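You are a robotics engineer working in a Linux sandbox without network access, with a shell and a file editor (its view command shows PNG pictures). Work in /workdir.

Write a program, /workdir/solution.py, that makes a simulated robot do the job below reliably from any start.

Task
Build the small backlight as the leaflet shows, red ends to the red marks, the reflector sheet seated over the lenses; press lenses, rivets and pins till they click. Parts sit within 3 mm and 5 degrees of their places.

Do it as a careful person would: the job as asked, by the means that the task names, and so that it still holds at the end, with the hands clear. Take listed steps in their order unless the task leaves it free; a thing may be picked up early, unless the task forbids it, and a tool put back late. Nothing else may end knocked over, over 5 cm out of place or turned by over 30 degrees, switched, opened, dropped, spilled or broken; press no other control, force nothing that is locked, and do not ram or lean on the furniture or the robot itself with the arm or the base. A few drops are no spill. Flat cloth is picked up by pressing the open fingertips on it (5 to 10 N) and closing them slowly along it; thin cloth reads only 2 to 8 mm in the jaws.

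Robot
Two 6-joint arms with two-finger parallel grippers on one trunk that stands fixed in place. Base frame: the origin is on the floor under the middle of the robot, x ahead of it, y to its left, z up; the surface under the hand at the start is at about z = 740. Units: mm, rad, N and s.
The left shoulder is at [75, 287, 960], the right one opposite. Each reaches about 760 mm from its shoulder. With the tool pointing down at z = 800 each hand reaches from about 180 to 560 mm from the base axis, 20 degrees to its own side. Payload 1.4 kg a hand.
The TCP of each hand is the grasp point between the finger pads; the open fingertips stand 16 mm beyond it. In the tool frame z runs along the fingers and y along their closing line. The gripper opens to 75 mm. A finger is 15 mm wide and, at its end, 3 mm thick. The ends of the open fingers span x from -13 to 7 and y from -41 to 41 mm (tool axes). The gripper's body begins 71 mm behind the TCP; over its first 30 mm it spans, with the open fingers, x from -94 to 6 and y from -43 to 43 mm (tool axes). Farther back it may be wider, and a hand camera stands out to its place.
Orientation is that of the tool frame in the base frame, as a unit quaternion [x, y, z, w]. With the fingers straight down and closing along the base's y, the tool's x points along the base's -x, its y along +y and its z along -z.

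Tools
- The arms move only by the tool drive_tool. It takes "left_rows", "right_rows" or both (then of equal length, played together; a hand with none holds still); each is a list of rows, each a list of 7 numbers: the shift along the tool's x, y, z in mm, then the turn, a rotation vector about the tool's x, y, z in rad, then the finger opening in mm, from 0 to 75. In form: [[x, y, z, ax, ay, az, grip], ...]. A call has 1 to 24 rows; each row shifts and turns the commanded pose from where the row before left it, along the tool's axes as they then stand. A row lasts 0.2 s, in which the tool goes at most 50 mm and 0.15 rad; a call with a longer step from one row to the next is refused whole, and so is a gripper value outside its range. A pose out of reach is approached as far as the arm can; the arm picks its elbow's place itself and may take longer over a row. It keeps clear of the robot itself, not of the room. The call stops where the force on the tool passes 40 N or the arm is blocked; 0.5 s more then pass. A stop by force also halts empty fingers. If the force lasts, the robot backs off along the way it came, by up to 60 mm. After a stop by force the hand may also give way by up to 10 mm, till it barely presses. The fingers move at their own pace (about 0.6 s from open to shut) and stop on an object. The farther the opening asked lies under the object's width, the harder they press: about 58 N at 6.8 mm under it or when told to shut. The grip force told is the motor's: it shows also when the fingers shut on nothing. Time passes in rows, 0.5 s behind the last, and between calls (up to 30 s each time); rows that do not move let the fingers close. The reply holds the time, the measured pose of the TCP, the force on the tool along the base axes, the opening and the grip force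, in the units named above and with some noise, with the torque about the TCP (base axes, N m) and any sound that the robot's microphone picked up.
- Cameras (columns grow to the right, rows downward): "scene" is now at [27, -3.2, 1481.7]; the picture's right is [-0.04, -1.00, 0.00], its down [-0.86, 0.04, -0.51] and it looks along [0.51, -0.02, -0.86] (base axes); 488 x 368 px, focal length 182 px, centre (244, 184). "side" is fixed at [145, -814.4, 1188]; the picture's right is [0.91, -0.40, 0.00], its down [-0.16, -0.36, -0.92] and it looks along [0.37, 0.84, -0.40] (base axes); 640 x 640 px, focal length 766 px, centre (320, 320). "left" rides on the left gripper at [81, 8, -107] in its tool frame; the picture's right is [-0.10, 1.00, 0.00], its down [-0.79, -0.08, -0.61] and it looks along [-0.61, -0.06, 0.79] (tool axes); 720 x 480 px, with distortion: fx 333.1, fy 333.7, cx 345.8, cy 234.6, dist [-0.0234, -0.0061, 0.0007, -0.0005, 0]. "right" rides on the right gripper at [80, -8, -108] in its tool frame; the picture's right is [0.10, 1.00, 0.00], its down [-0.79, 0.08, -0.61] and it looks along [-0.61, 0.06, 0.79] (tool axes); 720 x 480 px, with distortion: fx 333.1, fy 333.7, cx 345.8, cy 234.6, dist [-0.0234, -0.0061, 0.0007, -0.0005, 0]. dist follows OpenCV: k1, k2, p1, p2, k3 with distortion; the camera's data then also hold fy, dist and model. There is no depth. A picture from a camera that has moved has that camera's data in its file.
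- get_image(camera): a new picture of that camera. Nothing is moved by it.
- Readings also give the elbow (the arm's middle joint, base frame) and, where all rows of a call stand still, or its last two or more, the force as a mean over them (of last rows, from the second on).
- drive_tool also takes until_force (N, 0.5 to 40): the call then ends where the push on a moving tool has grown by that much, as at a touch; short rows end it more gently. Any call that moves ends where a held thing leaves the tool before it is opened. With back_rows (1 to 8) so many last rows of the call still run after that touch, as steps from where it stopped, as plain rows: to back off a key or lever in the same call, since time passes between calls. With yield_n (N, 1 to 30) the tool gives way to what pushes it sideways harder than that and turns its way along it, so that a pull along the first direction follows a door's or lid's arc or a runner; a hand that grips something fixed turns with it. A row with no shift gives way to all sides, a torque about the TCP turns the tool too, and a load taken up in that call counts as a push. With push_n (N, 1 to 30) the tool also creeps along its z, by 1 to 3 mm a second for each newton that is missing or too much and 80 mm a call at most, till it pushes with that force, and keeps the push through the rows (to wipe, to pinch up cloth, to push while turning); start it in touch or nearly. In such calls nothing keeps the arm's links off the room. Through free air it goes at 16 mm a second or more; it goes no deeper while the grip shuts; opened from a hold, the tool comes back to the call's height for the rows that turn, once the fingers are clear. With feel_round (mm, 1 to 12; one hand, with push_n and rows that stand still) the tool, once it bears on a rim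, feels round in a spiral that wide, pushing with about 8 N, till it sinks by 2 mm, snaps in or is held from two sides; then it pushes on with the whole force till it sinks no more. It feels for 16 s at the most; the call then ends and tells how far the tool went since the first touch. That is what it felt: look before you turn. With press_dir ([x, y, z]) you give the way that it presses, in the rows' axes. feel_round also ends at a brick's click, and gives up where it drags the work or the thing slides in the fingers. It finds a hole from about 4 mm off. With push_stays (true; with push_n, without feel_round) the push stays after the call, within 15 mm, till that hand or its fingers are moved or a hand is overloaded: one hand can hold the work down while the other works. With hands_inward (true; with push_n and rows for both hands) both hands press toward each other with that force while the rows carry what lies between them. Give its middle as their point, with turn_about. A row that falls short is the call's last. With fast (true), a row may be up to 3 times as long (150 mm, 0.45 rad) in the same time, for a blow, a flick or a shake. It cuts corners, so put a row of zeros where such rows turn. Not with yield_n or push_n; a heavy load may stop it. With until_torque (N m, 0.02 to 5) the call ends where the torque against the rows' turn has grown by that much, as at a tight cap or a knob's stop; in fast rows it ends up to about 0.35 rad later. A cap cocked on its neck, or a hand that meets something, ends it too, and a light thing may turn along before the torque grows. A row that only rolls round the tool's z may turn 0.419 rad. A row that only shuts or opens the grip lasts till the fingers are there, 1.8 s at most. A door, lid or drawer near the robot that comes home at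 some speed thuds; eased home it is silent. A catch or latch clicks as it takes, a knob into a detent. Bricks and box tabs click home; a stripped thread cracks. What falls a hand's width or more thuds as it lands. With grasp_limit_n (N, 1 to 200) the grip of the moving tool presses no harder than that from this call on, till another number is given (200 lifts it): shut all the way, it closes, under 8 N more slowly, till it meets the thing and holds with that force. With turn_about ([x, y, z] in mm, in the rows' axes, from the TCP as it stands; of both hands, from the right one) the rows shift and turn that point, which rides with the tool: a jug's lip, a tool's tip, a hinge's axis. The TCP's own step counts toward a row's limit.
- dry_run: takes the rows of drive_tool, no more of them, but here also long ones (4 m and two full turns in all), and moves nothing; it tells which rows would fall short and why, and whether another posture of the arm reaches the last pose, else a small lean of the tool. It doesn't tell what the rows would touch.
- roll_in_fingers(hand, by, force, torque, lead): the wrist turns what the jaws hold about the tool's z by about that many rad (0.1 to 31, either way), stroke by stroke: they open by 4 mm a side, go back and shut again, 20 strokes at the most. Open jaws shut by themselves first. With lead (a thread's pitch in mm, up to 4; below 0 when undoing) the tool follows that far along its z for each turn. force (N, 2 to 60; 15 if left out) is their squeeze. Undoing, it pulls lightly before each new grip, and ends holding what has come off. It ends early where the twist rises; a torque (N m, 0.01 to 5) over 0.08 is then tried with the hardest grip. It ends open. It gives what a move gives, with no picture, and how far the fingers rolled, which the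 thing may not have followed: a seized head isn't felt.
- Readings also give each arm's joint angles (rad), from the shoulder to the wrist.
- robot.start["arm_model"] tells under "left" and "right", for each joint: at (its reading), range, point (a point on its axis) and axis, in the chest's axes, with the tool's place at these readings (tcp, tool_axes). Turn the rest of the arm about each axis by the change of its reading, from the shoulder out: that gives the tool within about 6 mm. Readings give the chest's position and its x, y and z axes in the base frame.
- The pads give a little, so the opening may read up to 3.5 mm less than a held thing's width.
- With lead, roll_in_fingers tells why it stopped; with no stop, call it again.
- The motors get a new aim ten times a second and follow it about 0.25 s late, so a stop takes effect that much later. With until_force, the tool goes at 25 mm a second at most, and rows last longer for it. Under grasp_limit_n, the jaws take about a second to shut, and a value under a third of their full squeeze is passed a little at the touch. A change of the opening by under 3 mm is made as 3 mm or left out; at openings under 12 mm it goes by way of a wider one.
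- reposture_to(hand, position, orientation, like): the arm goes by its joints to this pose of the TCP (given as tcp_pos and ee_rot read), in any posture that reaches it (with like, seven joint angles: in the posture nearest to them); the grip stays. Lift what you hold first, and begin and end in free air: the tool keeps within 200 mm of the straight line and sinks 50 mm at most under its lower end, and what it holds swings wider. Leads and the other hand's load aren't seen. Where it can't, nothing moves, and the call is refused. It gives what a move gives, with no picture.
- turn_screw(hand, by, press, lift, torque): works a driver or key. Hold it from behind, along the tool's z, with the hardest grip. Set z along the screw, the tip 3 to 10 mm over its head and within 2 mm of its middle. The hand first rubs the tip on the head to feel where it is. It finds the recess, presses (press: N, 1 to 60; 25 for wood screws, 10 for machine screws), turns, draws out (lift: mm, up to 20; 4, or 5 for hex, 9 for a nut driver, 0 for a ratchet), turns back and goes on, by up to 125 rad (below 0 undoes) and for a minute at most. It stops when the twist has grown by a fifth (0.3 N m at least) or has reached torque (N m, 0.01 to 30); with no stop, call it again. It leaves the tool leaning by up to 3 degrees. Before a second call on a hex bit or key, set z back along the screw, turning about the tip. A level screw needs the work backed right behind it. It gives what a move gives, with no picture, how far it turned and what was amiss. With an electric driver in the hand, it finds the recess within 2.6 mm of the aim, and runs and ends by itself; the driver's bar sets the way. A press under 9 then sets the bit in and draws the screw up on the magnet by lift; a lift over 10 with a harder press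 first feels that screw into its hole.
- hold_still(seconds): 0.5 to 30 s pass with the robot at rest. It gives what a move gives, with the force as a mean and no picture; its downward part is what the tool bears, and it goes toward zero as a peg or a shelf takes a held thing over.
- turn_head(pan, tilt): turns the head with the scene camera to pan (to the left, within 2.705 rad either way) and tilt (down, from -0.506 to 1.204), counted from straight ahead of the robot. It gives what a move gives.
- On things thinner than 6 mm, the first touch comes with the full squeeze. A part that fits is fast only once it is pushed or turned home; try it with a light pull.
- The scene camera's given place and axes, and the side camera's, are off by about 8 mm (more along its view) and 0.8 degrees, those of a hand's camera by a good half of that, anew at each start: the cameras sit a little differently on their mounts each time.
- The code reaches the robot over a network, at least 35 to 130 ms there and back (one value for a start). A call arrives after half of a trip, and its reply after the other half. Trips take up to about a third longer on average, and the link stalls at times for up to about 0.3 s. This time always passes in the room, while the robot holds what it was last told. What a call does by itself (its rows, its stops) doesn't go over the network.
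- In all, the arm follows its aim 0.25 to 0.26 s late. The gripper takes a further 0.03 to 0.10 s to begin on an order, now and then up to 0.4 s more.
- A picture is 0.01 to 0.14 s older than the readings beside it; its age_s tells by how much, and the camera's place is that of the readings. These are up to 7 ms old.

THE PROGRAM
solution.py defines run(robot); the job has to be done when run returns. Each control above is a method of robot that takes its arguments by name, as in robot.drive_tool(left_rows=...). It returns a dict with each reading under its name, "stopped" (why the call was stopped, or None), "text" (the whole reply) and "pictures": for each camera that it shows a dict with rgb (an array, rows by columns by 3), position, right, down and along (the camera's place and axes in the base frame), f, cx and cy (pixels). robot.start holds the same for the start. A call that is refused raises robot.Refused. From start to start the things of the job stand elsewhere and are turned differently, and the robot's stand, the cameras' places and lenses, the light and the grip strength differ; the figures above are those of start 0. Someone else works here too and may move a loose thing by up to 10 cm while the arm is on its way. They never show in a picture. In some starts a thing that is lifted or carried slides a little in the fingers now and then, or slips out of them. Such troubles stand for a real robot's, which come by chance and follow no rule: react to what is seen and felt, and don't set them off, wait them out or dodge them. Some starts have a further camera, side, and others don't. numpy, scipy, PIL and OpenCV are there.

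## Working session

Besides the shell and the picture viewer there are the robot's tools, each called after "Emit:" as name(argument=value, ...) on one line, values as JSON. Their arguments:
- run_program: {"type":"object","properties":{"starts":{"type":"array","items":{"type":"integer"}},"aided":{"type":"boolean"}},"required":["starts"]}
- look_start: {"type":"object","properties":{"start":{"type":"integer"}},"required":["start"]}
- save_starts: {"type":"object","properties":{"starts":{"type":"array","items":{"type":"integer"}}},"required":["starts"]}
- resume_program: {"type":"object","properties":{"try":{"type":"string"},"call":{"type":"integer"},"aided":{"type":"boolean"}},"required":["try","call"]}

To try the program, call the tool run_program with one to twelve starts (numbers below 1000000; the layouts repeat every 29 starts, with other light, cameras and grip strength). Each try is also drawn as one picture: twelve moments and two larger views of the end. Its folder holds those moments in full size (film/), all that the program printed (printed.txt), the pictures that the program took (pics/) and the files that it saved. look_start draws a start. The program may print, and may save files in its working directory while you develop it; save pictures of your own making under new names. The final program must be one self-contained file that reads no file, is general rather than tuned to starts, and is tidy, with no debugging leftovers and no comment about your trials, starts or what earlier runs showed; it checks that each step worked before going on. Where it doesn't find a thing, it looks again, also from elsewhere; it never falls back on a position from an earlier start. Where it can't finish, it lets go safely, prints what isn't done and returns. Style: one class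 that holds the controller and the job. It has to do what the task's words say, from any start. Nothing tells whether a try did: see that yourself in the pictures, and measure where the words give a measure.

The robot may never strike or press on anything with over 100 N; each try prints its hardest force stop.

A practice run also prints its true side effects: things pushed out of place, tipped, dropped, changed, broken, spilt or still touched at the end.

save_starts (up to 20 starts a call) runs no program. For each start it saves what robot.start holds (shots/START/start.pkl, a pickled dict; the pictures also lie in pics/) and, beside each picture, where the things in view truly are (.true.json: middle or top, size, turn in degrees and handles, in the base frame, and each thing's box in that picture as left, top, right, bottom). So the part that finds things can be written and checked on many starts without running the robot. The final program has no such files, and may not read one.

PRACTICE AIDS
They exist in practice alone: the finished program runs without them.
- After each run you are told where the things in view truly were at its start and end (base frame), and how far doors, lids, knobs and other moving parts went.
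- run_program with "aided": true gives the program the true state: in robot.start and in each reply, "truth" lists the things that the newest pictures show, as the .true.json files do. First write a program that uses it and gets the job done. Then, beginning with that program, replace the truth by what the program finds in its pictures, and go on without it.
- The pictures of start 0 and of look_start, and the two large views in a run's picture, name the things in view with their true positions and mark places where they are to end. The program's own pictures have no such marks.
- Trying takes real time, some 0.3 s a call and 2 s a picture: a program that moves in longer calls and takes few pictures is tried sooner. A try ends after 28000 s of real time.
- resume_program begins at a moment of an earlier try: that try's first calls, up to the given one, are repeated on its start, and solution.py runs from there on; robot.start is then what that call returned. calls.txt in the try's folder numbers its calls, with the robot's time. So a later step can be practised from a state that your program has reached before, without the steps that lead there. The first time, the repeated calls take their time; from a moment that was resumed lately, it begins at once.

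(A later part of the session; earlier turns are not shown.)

```bash
cd /workdir && cat build.py devlib.py fake.py rp.py; echo ------; cat tmp/t_exp2.py; echo -----; cat tmp/t_exp3.py
```

```text
import glob,sys
s=''.join(open(f).read() for f in sorted(glob.glob('/workdir/src/*.py')))
open('/workdir/core.py','w').write(s)
if len(sys.argv)>1:
    s+='\n'+open('/workdir/devlib.py').read()+'\n'+open(sys.argv[1]).read()
open('/workdir/solution.py','w').write(s)
import zlib, pickle, time, traceback, copy
np.set_printoptions(precision=2,suppress=True,linewidth=200)
class Spy:
    def __init__(s,robot):
        s.r=robot; s.start=robot.start; s.Refused=robot.Refused; s.log=[('start',None,robot.start,None)]; s.b=None; s.f=open('dev.txt','w'); s.t0=time.time()
    def say(s,*a): print(f'[{len(s.log)-1}]',*a,file=s.f,flush=True)
    def __getattr__(s,name):
        def call(**k):
            o=getattr(s.r,name)(**k)
            st=None
            if name=='get_image' and s.b is not None: st=zlib.compress(pickle.dumps({a:v for a,v in s.b.__dict__.items() if a not in('robot','views') and not callable(v)}),1)
            oo=dict(o); oo['pictures']={c:{**p,'rgb':cv2.imencode('.png',p['rgb'])[1]} for c,p in o.get('pictures',{}).items()}
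            s.log.append((name,k,oo,st)); return o
        return call
    def save(s):
        s.say('real',round(time.time()-s.t0)); pickle.dump(s.log,open('log.pkl','wb'))
def restore(r,run,i):
    L=pickle.load(open(f'/workdir/runs/{run}/log.pkl','rb'))
    while L[i][3] is None: i-=1
    b=r.b=BacklightBuilder.__new__(BacklightBuilder); b.__dict__.update(pickle.loads(zlib.decompress(L[i][3]) if L[i][3][0]==120 else L[i][3])); b.covariance=b.covariance.astype(float); b.robot=r; b.reading=r.hold_still(seconds=.5)
    for h in HANDS: b.arms[h].command=b.forward(h,b.joints(h)); b.arms[h].landings=0
    return b
"""kinematic stand-in robot (no physics, stale pictures) to catch plain errors"""
import pickle,json,sys,os,numpy as np
import solution as S
class Fake:
    Refused=ValueError
    def __init__(s,k):
        s.start=pickle.load(open(f'/workdir/shots/{k}/start.pkl','rb')); s.rd={a:b for a,b in s.start.items() if a!='pictures'}; s.rd.update(stopped=None,text='')
        s.start['truth']=pickle.load(open(f'/workdir/runs/006_start{k}/log.pkl','rb'))[0][2]['truth']
        b=S.BacklightBuilder(s); s.c={h:b.arms[h].command for h in S.HANDS}
    def drive_tool(s,**k):
        for h in S.HANDS:
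            for r in k.get(h+'_rows',[]):
                s.c[h]=s.c[h]@S.shift(*r[:3])@S.turn(*r[3:6]); q=S.BacklightBuilder.backward(h,s.c[h])
                s.rd={**s.rd,h+'_joint angles':np.insert(q*S.JOINT_SIGN[h]+S.JOINT_ZERO,2,0),h+'_tcp_pos':s.c[h][:3,3],h+'_width':r[6]}
        return s.rd
    def get_image(s,camera): return {'pictures':{camera:{**s.start['pictures'][camera],'rgb':np.zeros((480,720,3),'u1')}},'truth':[]}
os.makedirs('/workdir/tmp/fake',exist_ok=True); os.chdir('/workdir/tmp/fake'); S.run(Fake(int(sys.argv[1])))
"""offline replay helpers"""
import zlib, pickle, numpy as np, cv2, importlib, subprocess, sys, glob
subprocess.run('cat /workdir/src/*.py > /workdir/core.py',shell=True)
from core import *
from mont import mont
np.set_printoptions(precision=2,suppress=True,linewidth=200)
def save(name,im): cv2.imwrite('/workdir/tmp/'+name+'.png',np.clip(im,0,255).astype('u1')[...,::-1] if im.ndim==3 else np.clip(im,0,255).astype('u1'))
def dec(o):
    o=dict(o); o['pictures']={c:{**p,'rgb':cv2.imdecode(p['rgb'],1) if p['rgb'].ndim<3 else p['rgb']} for c,p in o.get('pictures',{}).items()}; return o
class Rep:
    """photo(i) gives the view of log entry i"""
    def __init__(s,run):
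        s.L=pickle.load(open(glob.glob(f'/workdir/runs/{run}')[0]+'/log.pkl','rb')); s.start=s.L[0][2]; s.b=BacklightBuilder(s)
        s.pics=[i for i,e in enumerate(s.L) if e[0]=='get_image' and e[1]['camera'] in HANDS]
    def get_image(s,camera): return dec(s.L[s.i][2])
    def rd(s,i):
        while 'left_tcp_pos' not in s.L[i][2]: i-=1
        return s.L[i][2]
    def photo(s,i,state=False):
        s.i=i
        if state: s.b.__dict__.update(pickle.loads(zlib.decompress(s.L[i][3]) if s.L[i][3][0]==120 else s.L[i][3])); s.b.covariance=s.b.covariance.astype(float)
        s.b.reading=s.rd(i); v=s.b.photo(s.L[i][1]['camera']); v.i=i; return v
def truth_of(R):
    T={}
    for e in R.L:
        for t in e[2].get('truth') or []:
            k=(*t['centre'],t['yaw'])
            if k not in T.setdefault(t['name'].split()[-1],[]): T[t['name'].split()[-1]].append(k)
    return T
def tru(R,i,k):
    return [(t["centre"],t["yaw"],t["tilt"],t["foot_top_z"]) for t in R.L[i][2].get("truth",[]) if k in t["name"]]
def seed(R,spread=15):
    b=R.b; T=truth_of(R); o=Record()
    x,y,z,a=T['pan'][0]; o.pan=b.add_thing('pan',shift(x,y,TABLE)@turn(z=a*DEG),spread)
    x,y,z,a=T['sheet'][0]; o.sheet=b.add_thing('sheet',shift(x,y,TABLE)@turn(z=a*DEG),spread)
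    x,y,z,a=max(T['strip'],key=lambda t:t[1]); o.board=b.add_thing('board',shift(x,y,TABLE)@turn(z=a*DEG)@shift(y=-82),spread)
    o.strips=[b.add_thing('strip',shift(*p),1,o.board) for p in STRIP_RESTS]
    return o,T
def commands(R):
    b=R.b; c={}; out=[]; b.reading=R.start
    for h in HANDS: c[h]=b.forward(h,b.joints(h))
    q0={h:b.joints(h) for h in HANDS}
    for i,e in enumerate(R.L):
        if e[0]!='drive_tool': continue
        b.reading=e[2]
        for h in HANDS:
            if h+'_rows' not in e[1]: continue
            c0=b.backward(h,c[h])
            for r in e[1][h+'_rows']: c[h]=c[h]@shift(*r[:3])@turn(*r[3:6])
            q=b.joints(h); out.append(Record(i=i,h=h,q=q,q0=q0[h],c=b.backward(h,c[h]),c0=c0,n=len(e[1][h+'_rows']),rd=e[2])); q0[h]=q
            if e[2]['stopped']: c[h]=b.forward(h,q)
    return out
def spy_absorb(b):
    rec=[]
    def absorb(view,thing,points,pixels,noise):
        l=BacklightBuilder.absorb(b,view,thing,points,pixels,noise); rec.append((thing,np.array(points),np.array(pixels),l)); return l
    b.absorb=absorb; return rec
def overlay(b,v,rec):
    im=v.rgb.astype('u1').copy()
    for t in b.things:
        if t.kind in MARKS:
            P=b.tool_pose(v.hand,v.joints)@b.arms[v.hand].in_hand if t.held else b.pose_of(t)
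            for p in b.project(v,apply(P,MARKS[t.kind][:,:3])): cv2.circle(im,tuple((p*16).astype(int)),16,(255,0,0),-1,cv2.LINE_AA,4)
    for t,pts,px,l in rec:
        for p,e in zip(px,l): cv2.circle(im,tuple(p.round().astype(int)),9,(0,255,255)); cv2.putText(im,f'{e:.1f}',tuple(p.astype(int)+9),0,.4,(0,255,255))
    return im
------
def tr(robot):
    T={}
    for t in robot['truth']: T.setdefault(t['name'].split()[-1],[]).append((*t['centre'],t['yaw'],t['tilt']))
    return T
def run(robot):
    r=Spy(robot); b=r.b=BacklightBuilder(r); T=tr(robot.start)
    try:
        for h in HANDS:
            v=Record(hand=h,rgb=robot.start['pictures'][h]['rgb'].astype('f4'),joints=b.joints(h),opening=75); b.calibrate_mount([v])
        x,y,z,a,_=T['pan'][0]; pan=b.add_thing('pan',shift(x,y,TABLE)@turn(z=a*DEG),5)
        x,y,z,a,_=T['sheet'][0]; sheet=b.add_thing('sheet',shift(x,y,TABLE)@turn(z=a*DEG),5)
        x,y,z,a,_=max(T['strip'],key=lambda t:t[1]); board=b.add_thing('board',shift(x,y,TABLE)@turn(z=a*DEG)@shift(y=-82),5)
        def look(h):
            v=b.photo(h); s=''
            for t in b.things:
                if t.kind in MARKS and not t.held and not (t.kind=='sheet' and t.parent):
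                    n=b.track(v,t,2 if t.parent else 3); s+=f' {t.kind}:{n}'*(n>0)
                if t.kind=='lens' and not t.held and t.parent.kind=='board':
                    px=b.project(v,apply(b.pose_of(t),b.underside('lens')))
                    if b.sample(v.free,px).min()>.9 and np.ptp(px[:,0])>16: s+=' L%d'%b.track_round(v,t)
            r.say('look',h,s); return v
        def view(h,az,rad,z,lean,tw=0):
            p=SHOULDER[h]*[1,1,0]+[rad*np.cos(az*DEG),rad*np.sin(az*DEG),z]
            b.travel(h,b.joints_for(h,shift(*p)@pointing_down((az+tw)*DEG,lean*DEG))); return look(h)
        def at(h,p,dist,lean,tw):
            az=np.arctan2(*(p-SHOULDER[h])[1::-1]); b.travel(h,b.joints_for(h,shift(*p)@shift(z=dist)@pointing_down(az+tw*DEG,lean*DEG))); return look(h)
        for h in HANDS: b.arms[h].grip=20
        b.park('right')
        view('left',-15,220,1015,0); view('left',25,280,1000,0)
        P=b.pose_of(pan)[:3,3]; at('left',P,110,10,40); at('left',P,90,10,-40); b.park('left')
        view('right',30,220,1015,0); P=b.pose_of(board)[:3,3]+[60,0,0]
        strips=[b.add_thing('strip',shift(*p),.3,board) for p in STRIP_RESTS]
        lenses=[b.add_thing('lens',shift(*p),.2,board) for p in LENS_POSTS]
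        rivets=[b.add_thing('rivet',shift(x,y,TABLE),3) for x,y,*_ in T['rivet']]
        pin=b.add_thing('pin',shift(380,-345,TABLE),3)
        at('right',P,110,10,50); at('right',P,80,-5,-60); at('right',P-[130,40,0],60,-10,0); at('right',P,60,35,0); at('right',b.pose_of(pan)[:3,3],70,35,0)
        def F(h): return np.array(b.reading.get(h+'_mean force',b.reading[h+'_wrist_force']))
        def snd(): return b.reading.get('heard')
        def see(h,t):
            v=look(h)
            if t.kind in PROFILES: r.say('round',b.track_round(v,t),b.state[t.index])
        def pick(c):
            h,t=c.hand,c.thing; arm=b.arms[h]; H=HANDLING[t.kind]; b.park(HANDS[1-HANDS.index(h)])
            r.say('PICK',t.kind,h,c.cost,c.grasp[:3,3],np.degrees(np.arccos(-c.grasp[2,2])))
            arm.grip=H.around
            back=shift(z=-30) if t.kind=='sheet' else np.eye(4)
            b.travel(h,b.joints_for(h,shift(z=15 if t.kind=='sheet' else 35)@b.pose_of(t)@c.grasp@back)); see(h,t)
            b.go(h,b.pose_of(t)@c.grasp@shift(z=-20) if t.kind=='sheet' else shift(z=3)@b.pose_of(t)@c.grasp); see(h,t)
            b.go(h,b.pose_of(t)@c.grasp,np.array([1,1,.5]),6); P0=b.tool_pose(h); f=F(h)
            w=b.set_grip(h,0,H.squeeze); P1=b.tool_pose(h)
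            arm.in_hand=inverse(P1)@b.pose_of(t); r.say('width',w,b.reading[h+'_grip_force'],(inverse(P0)@P1)[:3,3],F(h)-f,'inhand',(arm.in_hand@c.grasp)[:3,3])
            arm.in_hand=shift(y=-(arm.in_hand@c.grasp)[1,3])@arm.in_hand
            arm.held=t; t.held=True
            b.go(h,shift(z=40)@P1); r.say('lifted',b.reading[h+'_width'],b.reading['stopped']); look(h)
        def place(c,above,press):
            h,t=c.hand,c.thing; arm=b.arms[h]; H=HANDLING[t.kind]
            goal=lambda dz: shift(z=dz)@b.pose_of(c.stop.parent)@c.end@inverse(arm.in_hand)
            off=lambda: (b.tool_pose(h)@arm.in_hand)[:3,3]-(b.pose_of(c.stop.parent)@c.end)[:3,3]
            b.travel(h,b.joints_for(h,goal(45))); look(h)
            b.go(h,goal(above)); r.say('off',off()); look(h); r.say('off',off()); b.go(h,goal(above-1)); r.say('off',off()); f=F(h)
            q0=b.backward(h,arm.command)-b.joints(h); C=arm.command
            for d in np.arange(3,above+press,3):
                b.drive(h,[C@inverse(goal(0))@goal(-d)],still=2); r.say('push',d,off(),F(h)-f,(b.backward(h,arm.command)-b.joints(h)-q0)/DEG,b.reading[h+'_width'],b.reading['stopped'],snd())
                if snd() or b.reading['stopped'] or (F(h)-f)[2]>30: break
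            look(h)
            b.drive(h,[b.forward(h,b.joints(h)+q0)],still=2); r.say('relaxed',off(),F(h)-f)
            b.set_grip(h,H.loose); arm.held=None; b.put(t,c.end@shift(z=-{'strip':2.5,'sheet':9}.get(t.kind,0)),1,c.stop.parent); t.seat=c.stop.seat
            b.go(h,b.tool_pose(h)@shift(z=-30) if t.kind=='sheet' else shift(z=35)@b.tool_pose(h)); see(h,t); r.say('end',b.state[t.index],tr(r.log[-1][2]).get(t.kind))
        def seat(c,above,dx):
            h,t=c.hand,c.thing; arm=b.arms[h]; H=HANDLING[t.kind]
            goal=lambda dz: shift(dx,0,dz)@b.pose_of(c.stop.parent)@c.end@inverse(arm.in_hand)
            off=lambda: (b.tool_pose(h)@arm.in_hand)[:3,3]-(b.pose_of(c.stop.parent)@c.end)[:3,3]
            def cmp():
                p=(b.tool_pose(h)@arm.in_hand)[:3,3]; q=[(x['centre'][:2]+x['foot_top_z'],x['tilt']) for x in r.log[-1][2]['truth'] if t.kind in x['name'] and length(np.array(x['centre'])-p)<20]; r.say('cmp',p,q,b.pose_of(pan)[:2,3])
            b.travel(h,b.joints_for(h,goal(45))); look(h); cmp()
            b.go(h,goal(above+4)); look(h); cmp(); b.go(h,goal(above),np.array([.5,.5,1.5]),4); r.say('off',off()); f=F(h); t0=b.reading['time_s']
            b.drive(h,[],still=2,push_n=20,feel_round=3,press_dir=[float(x) for x in -b.tool_pose(h)[2,:3]])
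            r.say('felt',dx,b.reading['time_s']-t0,off(),F(h)-f,[l for l in b.reading['text'].split('\n') if not l.startswith(('left','right','chest','head','time'))])
            look(h); cmp(); b.drive(h,[]); r.say('after',off(),F(h)-f)
            b.set_grip(h,H.loose); r.say('open',off(),F(h)-f); arm.held=None; b.put(t,c.end,1,c.stop.parent); t.seat=c.stop.seat
            b.go(h,shift(z=35)@b.tool_pose(h)); r.say('up',off())
        for t,y in zip(strips,(-34,34)):
            c=b.plan(t,[b.stop_at('strip',pan,shift(0,y,PAN_FLOOR+2.5),y)]); pick(c); place(c,8,2)
        for t,dx in zip(lenses,(0,0,0,1,1.5,2,2.5,0)):
            c=b.plan(t,[b.stop_at('lens',s,shift(x,0,3),(s.seat,x)) for s in strips for x in LED_STEPS if (s.seat,x) not in [l.seat for l in lenses]]); pick(c); seat(c,4,dx)
    except Exception: traceback.print_exc(file=r.f); print('EXC')
    finally: r.save()
-----
def run(robot):
    r=Spy(robot); b=restore(r,'009_start0',90); h='right'; arm=b.arms[h]; t=arm.held; pan=b.things[0]; strip=b.things[3]
    def F(): return np.array(b.reading.get(h+'_mean force',b.reading[h+'_wrist_force']))
    def tru():
        p=apply(b.tool_pose(h),FINGERTIPS); return [(x['centre'][:2]+x['foot_top_z'],x['tilt']) for x in r.log[-1][2]['truth'] if 'lens' in x['name'] and length(np.array(x['centre'])-p)<20]
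    def look():
        v=b.photo(h)
        for t in b.things:
            if t.kind in MARKS: b.track(v,t,2 if t.parent else 3)
            if t.kind=='lens' and not t.held and t.parent.kind=='board':
                px=b.project(v,apply(b.pose_of(t),b.underside('lens')))
                if b.sample(v.free,px).min()>.9 and np.ptp(px[:,0])>16: b.track_round(v,t)
    try:
        E=shift(103,0,3); E[:3,:3]=turn(z=turn_of(inverse(b.pose_of(strip))@b.tool_pose(h)@arm.in_hand)[2])[:3,:3]
        off=lambda: (b.tool_pose(h)@arm.in_hand)[:3,3]-(b.pose_of(strip)@E)[:3,3]
        for dx in (3,2,1,0,-1):
            goal=lambda dz: shift(dx,0,dz)@b.pose_of(strip)@E@inverse(arm.in_hand)
            b.go(h,goal(7)); look(); b.go(h,goal(4),np.array([.5,.5,1.5]),3); r.say('TRY',dx,off(),tru()); f=F(); C=arm.command
            for d in (3,7,12,17,22,27,32):
                b.drive(h,[C@inverse(goal(0))@goal(-d)],still=2); r.say('push',d,off(),F()-f,tru(),b.reading['stopped'],b.reading.get('heard'))
                if b.reading.get('heard') or b.reading['stopped']: break
            if b.reading.get('heard'): break
        b.drive(h,[b.command_for(h,goal(0))]); b.set_grip(h,30); arm.held=None; b.put(t,E,1,strip); r.say(tru())
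        t=b.all_of('lens')[2]
        for lean,d,low,F_ in ((24,2.3,1.8,50),(24,2.3,1.8,15),(24,5,1,50),(24,5,1,15),(24,3,0,50),(24,0,1,50),(40,0,1,50),(40,2,1,50),(40,-2,1,50),(40,1,1,15),(40,1,1,6)):
            G=turn(z=13*DEG)@shift(-d,0,low)@pointing_down(0,lean*DEG)@shift(-5,0,-16)
            if length(b.tool_pose(h)[:3,3]-(b.pose_of(t)@G)[:3,3])>100: b.travel(h,b.joints_for(h,shift(z=35)@b.pose_of(t)@G)); look()
            b.go(h,shift(z=5)@b.pose_of(t)@G); look(); b.go(h,b.pose_of(t)@G,np.array([.7,.7,.5]),6)
            w=b.set_grip(h,0,F_); P=b.tool_pose(h); a=tru(); b.go(h,shift(z=8)@P); r.say('grip',lean,d,low,F_,'w',w,apply(turn(z=-13*DEG)@inverse(b.pose_of(t))@P,[5,0,16]),a,tru())
            b.go(h,shift(z=.5)@P,.6,3); b.set_grip(h,30)
    except Exception: traceback.print_exc(file=r.f); print('EXC')
    finally: r.save()
```

```bash
cd /workdir && cat tmp/layouts.txt | cut -c1-400; ls runs; ls shots/0 shots/0/pics; cat shots/0/pics/000_scene.true.json | head -c 2500
```

```text
0 ['scene', 'right', 'left', 'side'] [-0.1, 0.2, 960.0]
     clip-on lens [([310, -230, 765], -90), ([436, -280, 765], -90), 8]
     push rivet [([641, 73, 749], -132), ([682, -120, 749], 154), ([341, -365, 749], 163), ([756, -175, 749], -159)]
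     short backlight strip [([455, -123, 765], 0), ([455, -173, 765], 0)]
     small backlight pan [([487, 126, 759], -87)]
     small reflector sheet [([473, 517, 753], 159)]
1 ['scene', 'right', 'left', 'side'] [0.2, 0.0, 960.1]
     clip-on lens [([302, -103, 765], -90), ([428, -153, 765], -90), 8]
     push rivet [([650, 83, 749], -95), ([616, -313, 749], 56), ([607, 245, 749], -161), ([640, 146, 749], 34)]
     short backlight strip [([447, 4, 765], 0), ([447, -46, 765], 0)]
     small backlight pan [([468, 233, 759], -89)]
     small reflector sheet [([466, 597, 753], -170)]
2 ['scene', 'right', 'left', 'side'] [-0.0, -0.0, 960.1]
     clip-on lens [([320, -283, 765], -91), ([446, -335, 765], -91), 8]
     push rivet [([721, -308, 749], -89), ([674, -403, 749], 33), ([762, -208, 749], 161), ([625, -414, 747], 17)]
     short backlight strip [([466, -178, 765], -1), ([466, -228, 765], -1)]
     small backlight pan [([488, 88, 759], 77)]
     small reflector sheet [([436, 425, 753], 180)]
3 ['scene', 'right', 'left', 'side'] [-0.1, -0.1, 960.0]
     clip-on lens [([360, -230, 765], -90), ([486, -280, 765], -90), 8]
     push rivet [([630, -363, 749], -46), ([354, -14, 749], -8), ([705, -311, 749], -113), ([724, 181, 749], 165)]
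     short backlight strip [([505, -123, 765], 0), ([505, -173, 765], 0)]
     small backlight pan [([522, 128, 759], -91)]
     small reflector sheet [([504, 531, 753], 128)]
4 ['scene', 'right', 'left', 'side'] [-0.1, -0.0, 960.0]
     clip-on lens [([370, -187, 765], -89), ([497, -235, 765], -89), 8]
     push rivet [([352, -8, 749], 53), ([464, -296, 749], -23), ([767, -123, 749], -1), ([432, -30, 749], -83)]
     short backlight strip [([514, -78, 765], 1), ([515, -128, 765], 1)]
     small backlight pan [([500, 187, 759], -90)]
     small reflector sheet [([508, 552, 753], -4)]
5 ['scene', 'right', 'left', 'side'] [-0.1, -0.0, 960.0]
     clip-on lens [([260, -130, 765], -90), ([386, -180, 765], -90), 8]
     push rivet [([471, -316, 749], -41), ([534, -245, 749], -17), ([632, 3, 749], 136), ([306, -254, 749], 78)]
     short backlight strip [([405, -23, 765], 0), ([405, -73, 765], 0)]
     small backlight pan [([433, 212, 759], -94)]
     small reflector sheet [([446, 579, 753], 3)]
6 ['scene', 'right', 'left', 'side'] [0.1, -0.1, 960.2]
     clip-on lens [([310, -230, 765], -90), ([436, -280, 765], -90), 8]
     push rivet [([425, -62, 749], 3), ([481, -279, 752], -92), ([701, -360, 749], -60), ([631, -73, 749], -76)]
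     short backlight strip [([455, -123, 765], 0), ([455, -173, 765], 0)]
     small backlight pan [([481, 178, 759], -94)]
     small reflector sheet [([517, 552, 753], 24)]
7 ['scene', 'right', 'left', 'side'] [0.2, -0.2, 959.9]
     clip-on lens [([360, -80, 765], -90), ([486, -130, 765], -90), 8]
     push rivet [([456, -219, 749], -152), ([762, -115, 749], 11), ([661, 274, 749], -129), ([532, 73, 749], 114)]
     short backlight strip [([505, 27, 765], 0), ([505, -23, 765], 0)]
     small backlight pan [([523, 289, 759], -89)]
     small reflector sheet [([506, 698, 753], -67)]
8 ['scene', 'right', 'left', 'side'] [-0.0, 0.2, 959.9]
     clip-on lens [([310, -130, 765], -90), ([436, -180, 765], -90), 8]
     push rivet [([496, -290, 749], 36), ([575, -235, 749], 108), ([583, 121, 749], 87), ([646, 176, 749], 122)]
     short backlight strip [([455, -23, 765], 0), ([455, -73, 765], 0)]
     small backlight pan [([442, 243, 759], -87)]
     small reflector sheet [([470, 602, 753], -4)]
9 ['scene', 'right', 'left', 'side'] [0.1, -0.1, 960.0]
     clip-on lens [([260, -180, 765], -90), ([386, -230, 765], -90), 8]
     push rivet [([635, -111, 749], -166), ([419, -301, 749], -59), ([616, -72, 749], 76), ([470, -364, 749], 9)]
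     short backlight strip [([405, -73, 765], 0), ([405, -123, 765], 0)]
     small backlight pan [([416, 176, 759], -82)]
     small reflector sheet [([423, 571, 753], 151)]
10 ['scene', 'right', 'left', 'side'] [0.0, -0.1, 960.2]
     clip-on lens [([310, -80, 765], -90), ([436, -130, 765], -90), 8]
     push rivet [([282, 132, 749], 93), ([542, -203, 749], -134), ([334, 133, 749], -172), ([673, 129, 749], -52)]
     short backlight strip [([455, 27, 765], 0), ([455, -23, 765], 0)]
     small backlight pan [([506, 272, 759], -91)]
     small reflector sheet [([565, 639, 753], -157)]
11 ['scene', 'right', 'left', 'side'] [-0.2, 0.0, 960.1]
     clip-on lens [([307, -106, 765], -94), ([430, -164, 765], -94), 8]
     push rivet [([610, -257, 749], -108), ([751, -142, 749], 175), ([405, -247, 749], -150), ([666, -53, 749], -86)]
     short backlight strip [([459, -9, 765], -4), ([456, -59, 765], -4)]
     small backlight pan [([462, 231, 759], 6)]
     small reflector sheet [([544, 622, 753], 19)]
12 ['scene', 'right', 'left', 'side'] [-0.1, -0.1, 960.1]
     clip-on lens [([310, -130, 765], -90), ([436, -180, 765], -90), 8]
     push rivet [([327, 112, 749], 20), ([325, -260, 749], -3), ([670, 54, 749], 63), ([454, -242, 749], -167)]
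     short backlight strip [([455, -23, 765], 0), ([455, -73, 765], 0)]
     small backlight pan [([492, 213, 759], -92)]
     small reflector sheet [([402, 609, 753], -85)]
13 ['scene', 'right', 'left', 'side'] [-0.1, -0.1, 959.9]
     clip-on lens [([360, -230, 765], -90), ([486, -280, 765], -90), 8]
     push rivet [([437, -30, 749], -35), ([604, 81, 749], 172), ([646, -63, 749], -88), ([394, -33, 749], -103)]
     short backlight strip [([505, -123, 765], 0), ([505, -173, 765], 0)]
     small backlight pan [([442, 201, 759], 90)]
     small reflector sheet [([495, 532, 753], -1)]
14 ['scene', 'right', 'left', 'side'] [-0.0, -0.0, 959.9]
     clip-on lens [([310, -280, 765], -90), ([436, -330, 765], -90), 8]
     push rivet [([322, -406, 749], 139), ([284, -53, 749], 55), ([565, -405, 749], -112), ([588, -71, 749], -134)]
     short backlight strip [([455, -173, 765], 0), ([455, -223, 765], 0)]
     small backlight pan [([473, 145, 759], -180)]
     small reflector sheet [([595, 455, 753], 25)]
15 ['scene', 'right', 'left', 'side'] [-0.1, 0.1, 960.1]
     clip-on lens [([301, -209, 765], -94), ([423, -267, 765], -94), 8]
     push rivet [([551, -382, 749], 91), ([714, -242, 749], -145), ([481, -397, 749], -136), ([762, -329, 749], 77)]
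     short backlight strip [([453, -112, 765], -4), ([449, -162, 765], -4)]
     small backlight pan [([484, 127, 759], -90)]
     small reflector sheet [([466, 533, 753], 32)]
16 ['scene', 'right', 'left', 'side'] [-0.1, -0.0, 960.0]
     clip-on lens [([291, -284, 765], -90), ([417, -334, 765], -90), 8]
     push rivet [([762, -349, 749], 98), ([632, -416, 749], -136), ([607, -289, 752], -116), ([395, -134, 749], 104)]
     short backlight strip [([436, -177, 765], 0), ([436, -227, 765], 0)]
     small backlight pan [([473, 83, 759], -89)]
     small reflector sheet [([553, 408, 753], 7)]
17 ['scene', 'right', 'left', 'side'] [-0.0, -0.1, 960.0]
     clip-on lens [([284, -216, 765], -90), ([410, -265, 765], -90), 8]
     push rivet [([315, -352, 749], -11), ([659, -257, 749], -51), ([293, -1, 749], 80), ([543, -346, 749], -57)]
     short backlight strip [([428, -108, 765], 0), ([428, -158, 765], 0)]
     small backlight pan [([457, 170, 759], 12)]
     small reflector sheet [([470, 468, 753], -10)]
18 ['scene', 'right', 'left', 'side'] [0.1, 0.0, 959.9]
     clip-on lens [([310, -230, 765], -90), ([436, -280, 765], -90), 8]
     push rivet [([401, -384, 749], 16), ([466, -334, 749], -109), ([731, -179, 749], 65), ([337, -72, 749], -178)]
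     short backlight strip [([455, -123, 765], 0), ([455, -173, 765], 0)]
     small backlight pan [([480, 147, 759], -88)]
     small reflector sheet [([465, 480, 753], 2)]
19 ['scene', 'right', 'left', 'side'] [0.0, -0.0, 960.0]
     clip-on lens [([265, -70, 765], -90), ([391, -120, 765], -90), 8]
     push rivet [([729, -167, 749], 125), ([553, 274, 749], 155), ([549, 209, 749], 53), ([594, -184, 749], -11)]
     short backlight strip [([410, 37, 765], 0), ([410, -13, 765], 0)]
     small backlight pan [([385, 279, 759], 99)]
     small reflector sheet [([390, 624, 753], -1)]
20 ['scene', 'right', 'left', 'side'] [0.1, -0.1, 960.0]
     clip-on lens [([310, -280, 765], -90), ([436, -330, 765], -90), 8]
     push rivet [([359, -398, 749], 45), ([671, -407, 749], -70), ([280, -41, 749], 163), ([542, -447, 749], 101)]
     short backlight strip [([455, -173, 765], 0), ([455, -223, 765], 0)]
     small backlight pan [([451, 104, 759], -88)]
     small reflector sheet [([536, 466, 753], -165)]
21 ['scene', 'right', 'left', 'side'] [-0.0, -0.0, 959.9]
     clip-on lens [([360, -80, 765], -90), ([486, -130, 765], -90), 8]
     push rivet [([754, -107, 749], 164), ([328, -54, 749], 179), ([377, 117, 749], 156), ([468, -185, 749], -153)]
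     short backlight strip [([505, 27, 765], 0), ([505, -23, 765], 0)]
     small backlight pan [([530, 282, 759], -90)]
     small reflector sheet [([480, 682, 753], -106)]
22 ['scene', 'right', 'left', 'side'] [-0.0, -0.1, 960.0]
     clip-on lens [([360, -230, 765], -90), ([486, -280, 765], -90), 8]
     push rivet [([351, 18, 749], -30), ([315, -172, 749], 100), ([471, -428, 749], 49), ([715, -166, 747], -131)]
     short backlight strip [([505, -123, 765], 0), ([505, -173, 765], 0)]
     small backlight pan [([522, 158, 759], -84)]
     small reflector sheet [([580, 540, 753], 20)]
23 ['scene', 'right', 'left', 'side'] [-0.1, -0.1, 960.2]
     clip-on lens [([260, -80, 765], -90), ([386, -130, 765], -90), 8]
     push rivet [([610, -161, 749], 133), ([220, -69, 749], -84), ([665, -67, 749], 41), ([606, 248, 749], -101)]
     short backlight strip [([405, 27, 765], 0), ([405, -23, 765], 0)]
     small backlight pan [([383, 290, 759], -80)]
     small reflector sheet [([419, 686, 753], -90)]
24 ['scene', 'right', 'left', 'side'] [-0.1, -0.1, 960.0]
     clip-on lens [([260, -130, 765], -90), ([386, -180, 765], -90), 8]
     push rivet [([274, 71, 749], 36), ([570, -253, 749], -104), ([325, -232, 749], -98), ([573, 41, 749], -38)]
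     short backlight strip [([405, -23, 765], 0), ([405, -73, 765], 0)]
     small backlight pan [([417, 236, 759], -87)]
     small reflector sheet [([445, 640, 753], -17)]
25 ['scene', 'right', 'left', 'side'] [0.1, -0.0, 960.2]
     clip-on lens [([310, -230, 765], -90), ([436, -280, 765], -90), 8]
     push rivet [([772, -183, 749], -41), ([677, -257, 749], 91), ([620, -337, 749], 51), ([432, -78, 749], 48)]
     short backlight strip [([455, -123, 765], 0), ([455, -173, 765], 0)]
     small backlight pan [([463, 146, 759], -96)]
     small reflector sheet [([455, 531, 753], -31)]
26 ['scene', 'right', 'left', 'side'] [0.1, -0.1, 959.9]
     clip-on lens [([308, -287, 765], -90), ([434, -338, 765], -90), 8]
     push rivet [([377, -452, 749], 157), ([293, -30, 749], 4), ([752, -277, 749], 48), ([690, -252, 749], 96)]
     short backlight strip [([454, -181, 765], 0), ([453, -231, 765], 0)]
     small backlight pan [([493, 115, 759], 79)]
     small reflector sheet [([518, 521, 753], 12)]
27 ['scene', 'right', 'left', 'side'] [0.0, -0.1, 959.8]
     clip-on lens [([260, -230, 765], -90), ([386, -280, 765], -90), 8]
     push rivet [([663, -371, 749], 124), ([416, -45, 749], 97), ([426, -375, 749], 171), ([668, -279, 749], -165)]
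     short backlight strip [([405, -123, 765], 0), ([405, -173, 765], 0)]
     small backlight pan [([404, 116, 759], -176)]
     small reflector sheet [([432, 434, 753], 23)]
28 ['scene', 'right', 'left', 'side'] [0.0, -0.0, 960.1]
     clip-on lens [([310, -130, 765], -90), ([436, -180, 765], -90), 8]
     push rivet [([321, 146, 749], 170), ([564, -249, 747], -125), ([356, -294, 749], -57), ([324, 77, 749], 144)]
     short backlight strip [([455, -23, 765], 0), ([455, -73, 765], 0)]
     small backlight pan [([477, 230, 759], -90)]
     small reflector sheet [([488, 633, 753], 21)]
29 ['scene', 'right', 'left', 'side'] [-0.1, 0.2, 960.2]
     clip-on lens [([310, -230, 765], -90), ([436, -280, 765], -90), 8]
     push rivet [([641, 73, 749], -132), ([682, -120, 749], 154), ([341, -365, 749], 163), ([756, -175, 749], -159)]
     short backlight strip [([455, -123, 765], 0), ([455, -173, 765], 0)]
     small backlight pan [([487, 126, 759], -87)]
     small reflector sheet [([473, 517, 753], 159)]
30 ['scene', 'right', 'left', 'side'] [0.0, -0.0, 960.1]
     clip-on lens [([302, -103, 765], -90), ([428, -153, 765], -90), 8]
     push rivet [([650, 83, 749], -95), ([616, -313, 749], 56), ([607, 245, 749], -161), ([640, 146, 749], 34)]
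     short backlight strip [([447, 4, 765], 0), ([447, -46, 765], 0)]
     small backlight pan [([468, 233, 759], -89)]
     small reflector sheet [([466, 597, 753], -170)]
31 ['scene', 'right', 'left', 'side'] [0.0, -0.1, 959.9]
     clip-on lens [([320, -283, 765], -91), ([446, -335, 765], -91), 8]
     push rivet [([721, -308, 749], -89), ([674, -403, 749], 33), ([762, -208, 749], 161), ([625, -414, 747], 17)]
     short backlight strip [([466, -178, 765], -1), ([466, -228, 765], -1)]
     small backlight pan [([488, 88, 759], 77)]
     small reflector sheet [([436, 425, 753], 180)]
58 ['scene', 'right', 'left', 'side'] [-0.0, -0.1, 959.8]
     clip-on lens [([310, -230, 765], -90), ([436, -280, 765], -90), 8]
     push rivet [([641, 73, 749], -132), ([682, -120, 749], 154), ([341, -365, 749], 163), ([756, -175, 749], -159)]
     short backlight strip [([455, -123, 765], 0), ([455, -173, 765], 0)]
     small backlight pan [([487, 126, 759], -87)]
     small reflector sheet [([473, 517, 753], 159)]
003_start0
004_start0
004_start29
005_start0
006_start0
006_start11
006_start2
006_start7
007_start0
008_start0
009_start0
010_start0
shots/0:
pics
start.pkl

shots/0/pics:
000_left.json
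000_left.png
000_left.true.json
000_right.json
000_right.png
000_right.true.json
000_scene.json
000_scene.png
000_scene.true.json
000_side.json
000_side.png
000_side.true.json
{"time_s": 0.0, "things": [{"name": "small backlight pan", "centre": [487.0, 126.0, 759.0], "size": [371.0, 218.0, 39.0], "yaw": -87.0, "tilt": 0, "foot_top_z": [740.0, 779.0], "box": [171, 155, 258, 204]}, {"name": "short backlight strip", "centre": [455.0, -123.0, 765.0], "size": [270.0, 18.0, 6.0], "yaw": 0.0, "tilt": 0, "foot_top_z": [762.0, 767.0], "box": [265, 159, 276, 211]}, {"name": "short backlight strip", "centre": [455.0, -173.0, 765.0], "size": [270.0, 18.0, 6.0], "yaw": 0.0, "tilt": 0, "foot_top_z": [762.0, 767.0], "box": [275, 159, 288, 211]}, {"name": "small reflector sheet", "centre": [473.0, 517.0, 753.0], "size": [348.0, 198.0, 27.0], "yaw": 159.0, "tilt": 0, "foot_top_z": [740.0, 767.0], "box": [93, 173, 159, 227]}, {"name": "clip-on lens", "centre": [310.0, -230.0, 765.0], "size": [19.0, 19.0, 9.0], "yaw": -90.0, "tilt": 0, "foot_top_z": [761.0, 770.0]}, {"name": "clip-on lens", "centre": [352.0, -230.0, 765.0], "size": [19.0, 19.0, 9.0], "yaw": -90.0, "tilt": 0, "foot_top_z": [761.0, 770.0]}, {"name": "clip-on lens", "centre": [394.0, -230.0, 765.0], "size": [19.0, 19.0, 9.0], "yaw": -90.0, "tilt": 0, "foot_top_z": [761.0, 770.0]}, {"name": "clip-on lens", "centre": [436.0, -230.0, 765.0], "size": [19.0, 19.0, 9.0], "yaw": -90.0, "tilt": 0, "foot_top_z": [761.0, 770.0]}, {"name": "clip-on lens", "centre": [310.0, -280.0, 765.0], "size": [19.0, 19.0, 9.0], "yaw": -90.0, "tilt": 0, "foot_top_z": [761.0, 770.0]}, {"name": "clip-on lens", "centre": [352.0, -280.0, 765.0], "size": [19.0, 19.0, 9.0], "yaw": -90.0, "tilt": 0, "foot_top_z": [761.0, 770.0]}, {"name": "clip-on lens", "centre":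 [394.0, -280.0, 765.0], "size": [19.0, 19.0, 9.0], "yaw": -90.0, "tilt": 0, "foot_top_z": [761.0, 770.0]}, {"name": "clip-on lens", "centre": [436.0, -280.0, 765.0], "size": [19.0, 19.0, 9.0], "yaw": -90.0, "tilt": 0, "foot_top_z": [761.0, 770.0]}, {"name": "push rivet", "centre": [641.0, 73.0, 749.0], "size": [14.0, 14.0, 18.0], "yaw": -132.0, "tilt": 0, "foot_top_z": [740.0, 758.0]}, {"name": "push rivet", "centre": [682.0, -120.0, 749.0], "size": [14.0, 14.0, 18.0], "yaw": 154.0, "tilt": 0, "foot_top_z": [740.0, 758.0]}, {"name": "push rivet", "centre": [341.0, -365.0, 749.0], "size": [14.0, 14.0, 18.0], "yaw": 163.0, "tilt": 0, "foot_top_z": [740.0, 758.0]}, {"name": "push rivet", "centre": [756.0, -175.0, 749.0], "size": [14.0, 14.0, 18.0], "yaw": -159.0, "tilt": 0, "foot_top_z": [740.0, 758.0]}]}
```

View /workdir/start0/pics/000_scene.png

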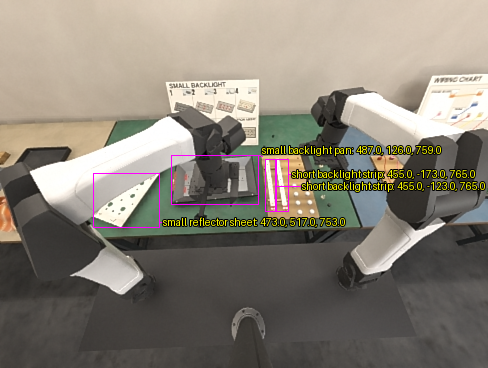

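View /workdir/start0/pics/000_right.png

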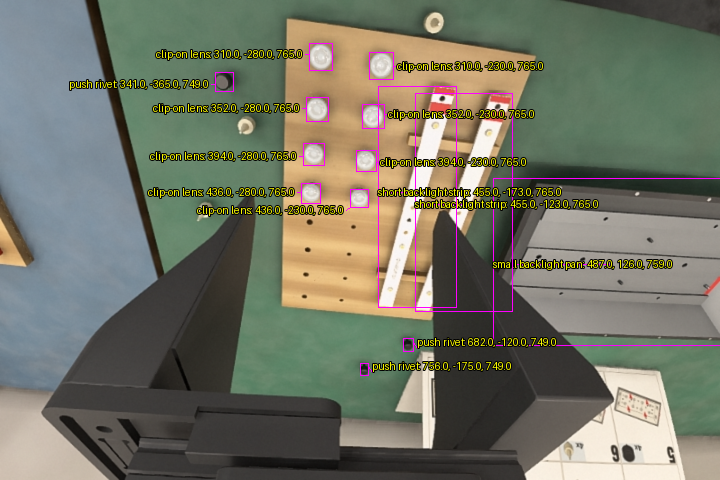

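```bash
cd /workdir && tail -n 2 runs/00[679]*/dev.txt; ls runs/006_start2/pics | grep png; cat mont.py; grep -c . runs/007_start0/calls.txt; tail -n 1 runs/007_start0/calls.txt | cut -c1-200; cat runs/007_start0/dev.txt | cut -c1-220 | grep -v push | head -120
```

```text
==> runs/006_start0/dev.txt <==
[10] real 16

==> runs/006_start11/dev.txt <==
[10] real 18

==> runs/006_start2/dev.txt <==
[10] real 16

==> runs/006_start7/dev.txt <==
[10] real 17

==> runs/007_start0/dev.txt <==
[279] end [0.05 0.79 0.  ] None
[279] real 495

==> runs/009_start0/dev.txt <==
RuntimeError: the right arm was stopped on its way
[174] real 604
000_left.png
000_right.png
000_scene.png
000_side.png
002_left.png
004_left.png
007_left.png
009_right.png
012_right.png
import sys, cv2, numpy as np
def mont(ims, cols, labels=None):
    h=max(i.shape[0] for i in ims); w=max(i.shape[1] for i in ims)
    rows=(len(ims)+cols-1)//cols
    out=np.zeros((rows*h,cols*w,3),np.uint8)
    for k,i in enumerate(ims):
        r,c=divmod(k,cols)
        out[r*h:r*h+i.shape[0],c*w:c*w+i.shape[1]]=i
        if labels: cv2.putText(out,str(labels[k]),(c*w+4,r*h+16),0,0.55,(0,255,255),2)
    return out
279
279 321.8 s get_image
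[3] look left  pan:5 sheet:19 board:0
[5] look left  pan:5 sheet:12 board:0
[7] look left  pan:10 sheet:6 board:0
[9] look left  pan:6 sheet:0 board:0
[12] look right  pan:0 sheet:0 board:7
[14] look right  pan:3 sheet:0 board:6 strip:5 strip:4
[16] look right  pan:0 sheet:0 board:7 strip:0 strip:0
[17] PICK strip left 2.1697223533175993 [-21.19   0.    13.97] 35.00000000000002
[19] look left  pan:3 sheet:0 board:5 strip:3 strip:3
[21] look left  pan:0 sheet:0 board:0
[26] width 17.0 27.5 [1.75 1.23 1.16] [-3.55  3.71 -0.04] inhand [ 0.41  0.82 -0.19]
[27] lifted 17.0 None
[28] look left  pan:3 sheet:0 board:5 strip:3
[30] look left  pan:4 sheet:0 board:0
[31] off [-0.78  1.28  8.55]
[32] look left  pan:4 sheet:0 board:0
[32] off [-1.21  0.54  8.75]
[36] off [-0.63  0.6   6.18]
[39] look left  pan:4 sheet:0 board:0
[40] relaxed [0.2  0.37 3.34] [ 1.6   0.68 -0.34]
[43] look left  pan:3 sheet:0 board:0 strip:3
[43] end [0.73 0.21 0.  ] [(453.0, 122.0, 751.0, -86.0, 0), (455.0, -173.0, 765.0, 0.0, 0)]
[43] PICK strip left 3.803496290881374 [-67.78   0.    12.85] 45.00000000000001
[45] look left  pan:0 sheet:0 board:0
[47] look left  pan:0 sheet:0 board:0
[52] width 17.0 28.5 [0.96 0.41 0.05] [ 1.63 -4.31 -1.01] inhand [-0.1   0.8   1.07]
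[53] lifted 17.0 None
[54] look left  pan:0 sheet:0 board:0
[56] look left  pan:4 sheet:0 board:0 strip:3
[57] off [-1.95 -0.25  8.55]
[58] look left  pan:3 sheet:0 board:0 strip:0
[58] off [-2.13 -0.4   8.7 ]
[62] off [ 1.04 -0.31  7.47]
[65] look left  pan:0 sheet:0 board:0
[66] relaxed [ 0.15 -1.06  2.73] [-0.55  0.13 -0.01]
[69] look left  pan:4 sheet:0 board:0 strip:0 strip:0
[69] end [0. 0. 0.] [(453.0, 122.0, 751.0, -86.0, 0), (521.0, 127.0, 751.0, -87.0, 0)]
[70] PICK lens right 0.5328160247978588 [-1.98 -0.72 17.69] 11.999999999999988
[72] look right  pan:0 sheet:0 board:0
[72] round True [-0.05  0.23  0.  ]
[74] look right  pan:0 sheet:0 board:0
[74] round True [-0.05  0.2   0.  ]
[79] width 17.3 48.3 [-0.48  0.39 -0.5 ] [ 0.31 -0.3   2.25] inhand [ 0.43 -0.01  0.16]
[80] lifted 17.3 None
[81] look right  pan:0 sheet:0 board:3
[83] look right  pan:7 sheet:0 board:0 strip:4 strip:0
[84] off [-0.03 -0.66  8.03]
[85] look right  pan:5 sheet:0 board:0 strip:0 strip:0
[85] off [ 1.87 -2.26  8.35]
[89] off [0.09 0.08 5.07]
[99] look right  pan:0 sheet:0 board:0
[100] relaxed [-0.89  1.83 -1.21] [1.79 0.71 5.25]
[103] look right  pan:7 sheet:0 board:0 strip:3 strip:0
[103] round True [-0.23 -0.19  0.  ]
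[103] end [-0.23 -0.19  0.  ] [(457.0, 19.0, 757.0, -65.0, 6), (352.0, -230.0, 765.0, -90.0, 0), (394.0, -230.0, 765.0, -90.0, 0), (436.0, -230.0, 765.0, -90.0, 0), (310.0, -280.0, 765.0, -90.0, 0), (352.0, -280.0, 765.0
[103] PICK lens right 0.7285166303532759 [-3.34 -1.21 17.75] 20.00000000000001
[105] look right  pan:0 sheet:0 board:4
[105] round True [-0.53  0.21  0.  ]
[107] look right  pan:0 sheet:0 board:0
[107] round True [-0.58  0.22  0.  ]
[112] width 17.3 48.3 [ 0.04 -0.39 -0.02] [ 0.15  0.77 -0.59] inhand [-0.19  0.07 -0.35]
[113] lifted 17.3 None
[114] look right  pan:0 sheet:0 board:6
[116] look right  pan:9 sheet:0 board:0 strip:3 strip:3
[117] off [-0.73 -0.25  7.66]
[118] look right  pan:6 sheet:0 board:0 strip:0 strip:0
[118] off [-0.5   0.12  8.41]
[119] off [-0.11  0.2   5.02]
[129] look right  pan:0 sheet:0 board:0
[130] relaxed [ 1.07  1.54 -1.47] [-2.49 -2.44  5.43]
[133] look right  pan:8 sheet:0 board:0 strip:0 strip:3
[133] round False [0. 0. 0.]
[133] end [0. 0. 0.] [(457.0, 19.0, 757.0, -66.0, 6), (456.0, 88.0, 757.0, -64.0, 0), (394.0, -230.0, 765.0, -90.0, 0), (436.0, -230.0, 765.0, -90.0, 0), (310.0, -280.0, 765.0, -90.0, 0), (352.0, -280.0, 765.0, -90.0, 0)
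[135] PICK sheet left 3.67403532059692 [-35.86 100.12  27.92] 52.185819498264465
[137] look left  pan:0 sheet:10 board:0
[139] look left  pan:0 sheet:9 board:0
[144] width 0.0 48.2 [0.05 0.29 0.35] [ 0.49 -0.75 -0.17] inhand [ 0.38 -0.33 -0.56]
[145] lifted 0.0 None
[146] look left  pan:0 board:0
[148] look left  pan:3 board:0 strip:0 strip:0
[149] off [-2.29 -2.17  2.88]
[150] look left  pan:0 board:0
[150] off [-2.1  -2.13  3.1 ]
[154] off [0.35 0.27 4.19]
[156] look left  pan:0 board:0
[157] relaxed [0.08 0.65 1.24] [ 1.86 -1.41 -0.62]
[160] look left  pan:4 sheet:6 board:0 strip:0 strip:0
[160] end [-0.93  0.33 -0.  ] [(487.0, 127.0, 765.0, 93.0, 0)]
[162] PICK rivet right 0.14591728361696643 [-1.3   0.47 26.74] 8.000000000000027
[164] look right  pan:0 board:4
[164] round True [-0.83 -0.06  0.  ]
[166] look right  pan:0 board:0
[166] round True [-0.9  -0.08  0.  ]
[171] width 12.5 48.8 [ 0.29 -0.96  0.72] [ 0.92  0.62 -1.12] inhand [0.41 1.03 0.11]
[172] lifted 12.5 None
[173] look right  pan:0 board:6
[175] look right  pan:0 board:0
[176] off [-0.67 -0.23  4.98]
[177] look right  pan:0 board:0
[177] off [-0.67 -0.23  4.98]
[179] off [-0.21 -0.1   3.09]
[181] look right  pan:0 board:0
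[182] relaxed [-0.45 -1.38 -0.56] [2.19 2.05 1.22]
[185] look right  pan:0 board:0
[185] round True [-0.   -0.16  0.  ]
[185] end [-0.   -0.16  0.  ] [(641.0, 73.0, 749.0, -132.0, 0), (682.0, -120.0, 749.0, 154.0, 0), (340.0, -45.0, 749.0, -125.0, 0), (756.0, -175.0, 749.0, -159.0, 0)]
[186] PICK pin right 0.07260217130307053 [-0.67  0.12 26.51] 4.000000000000042
[188] look right  pan:0 board:0
[188] round True [-2.06  0.02  0.  ]
[190] look right  pan:0 board:0
[190] round True [-2.41 -0.35  0.  ]
[195] width 12.3 43.6 [ 0.32 -0.53  0.06] [0.22 1.18 0.5 ] inhand [-0.21 -0.24  0.54]
[196] lifted 12.3 None
[197] look right  pan:0 board:4
[199] look right  pan:0 board:0
[200] off [-1.01  0.05  5.89]
[201] look right  pan:0 board:0
[201] off [-1.01  0.05  5.89]
[205] off [-0.04 -0.17  2.65]
[207] look right  pan:0 board:0
```

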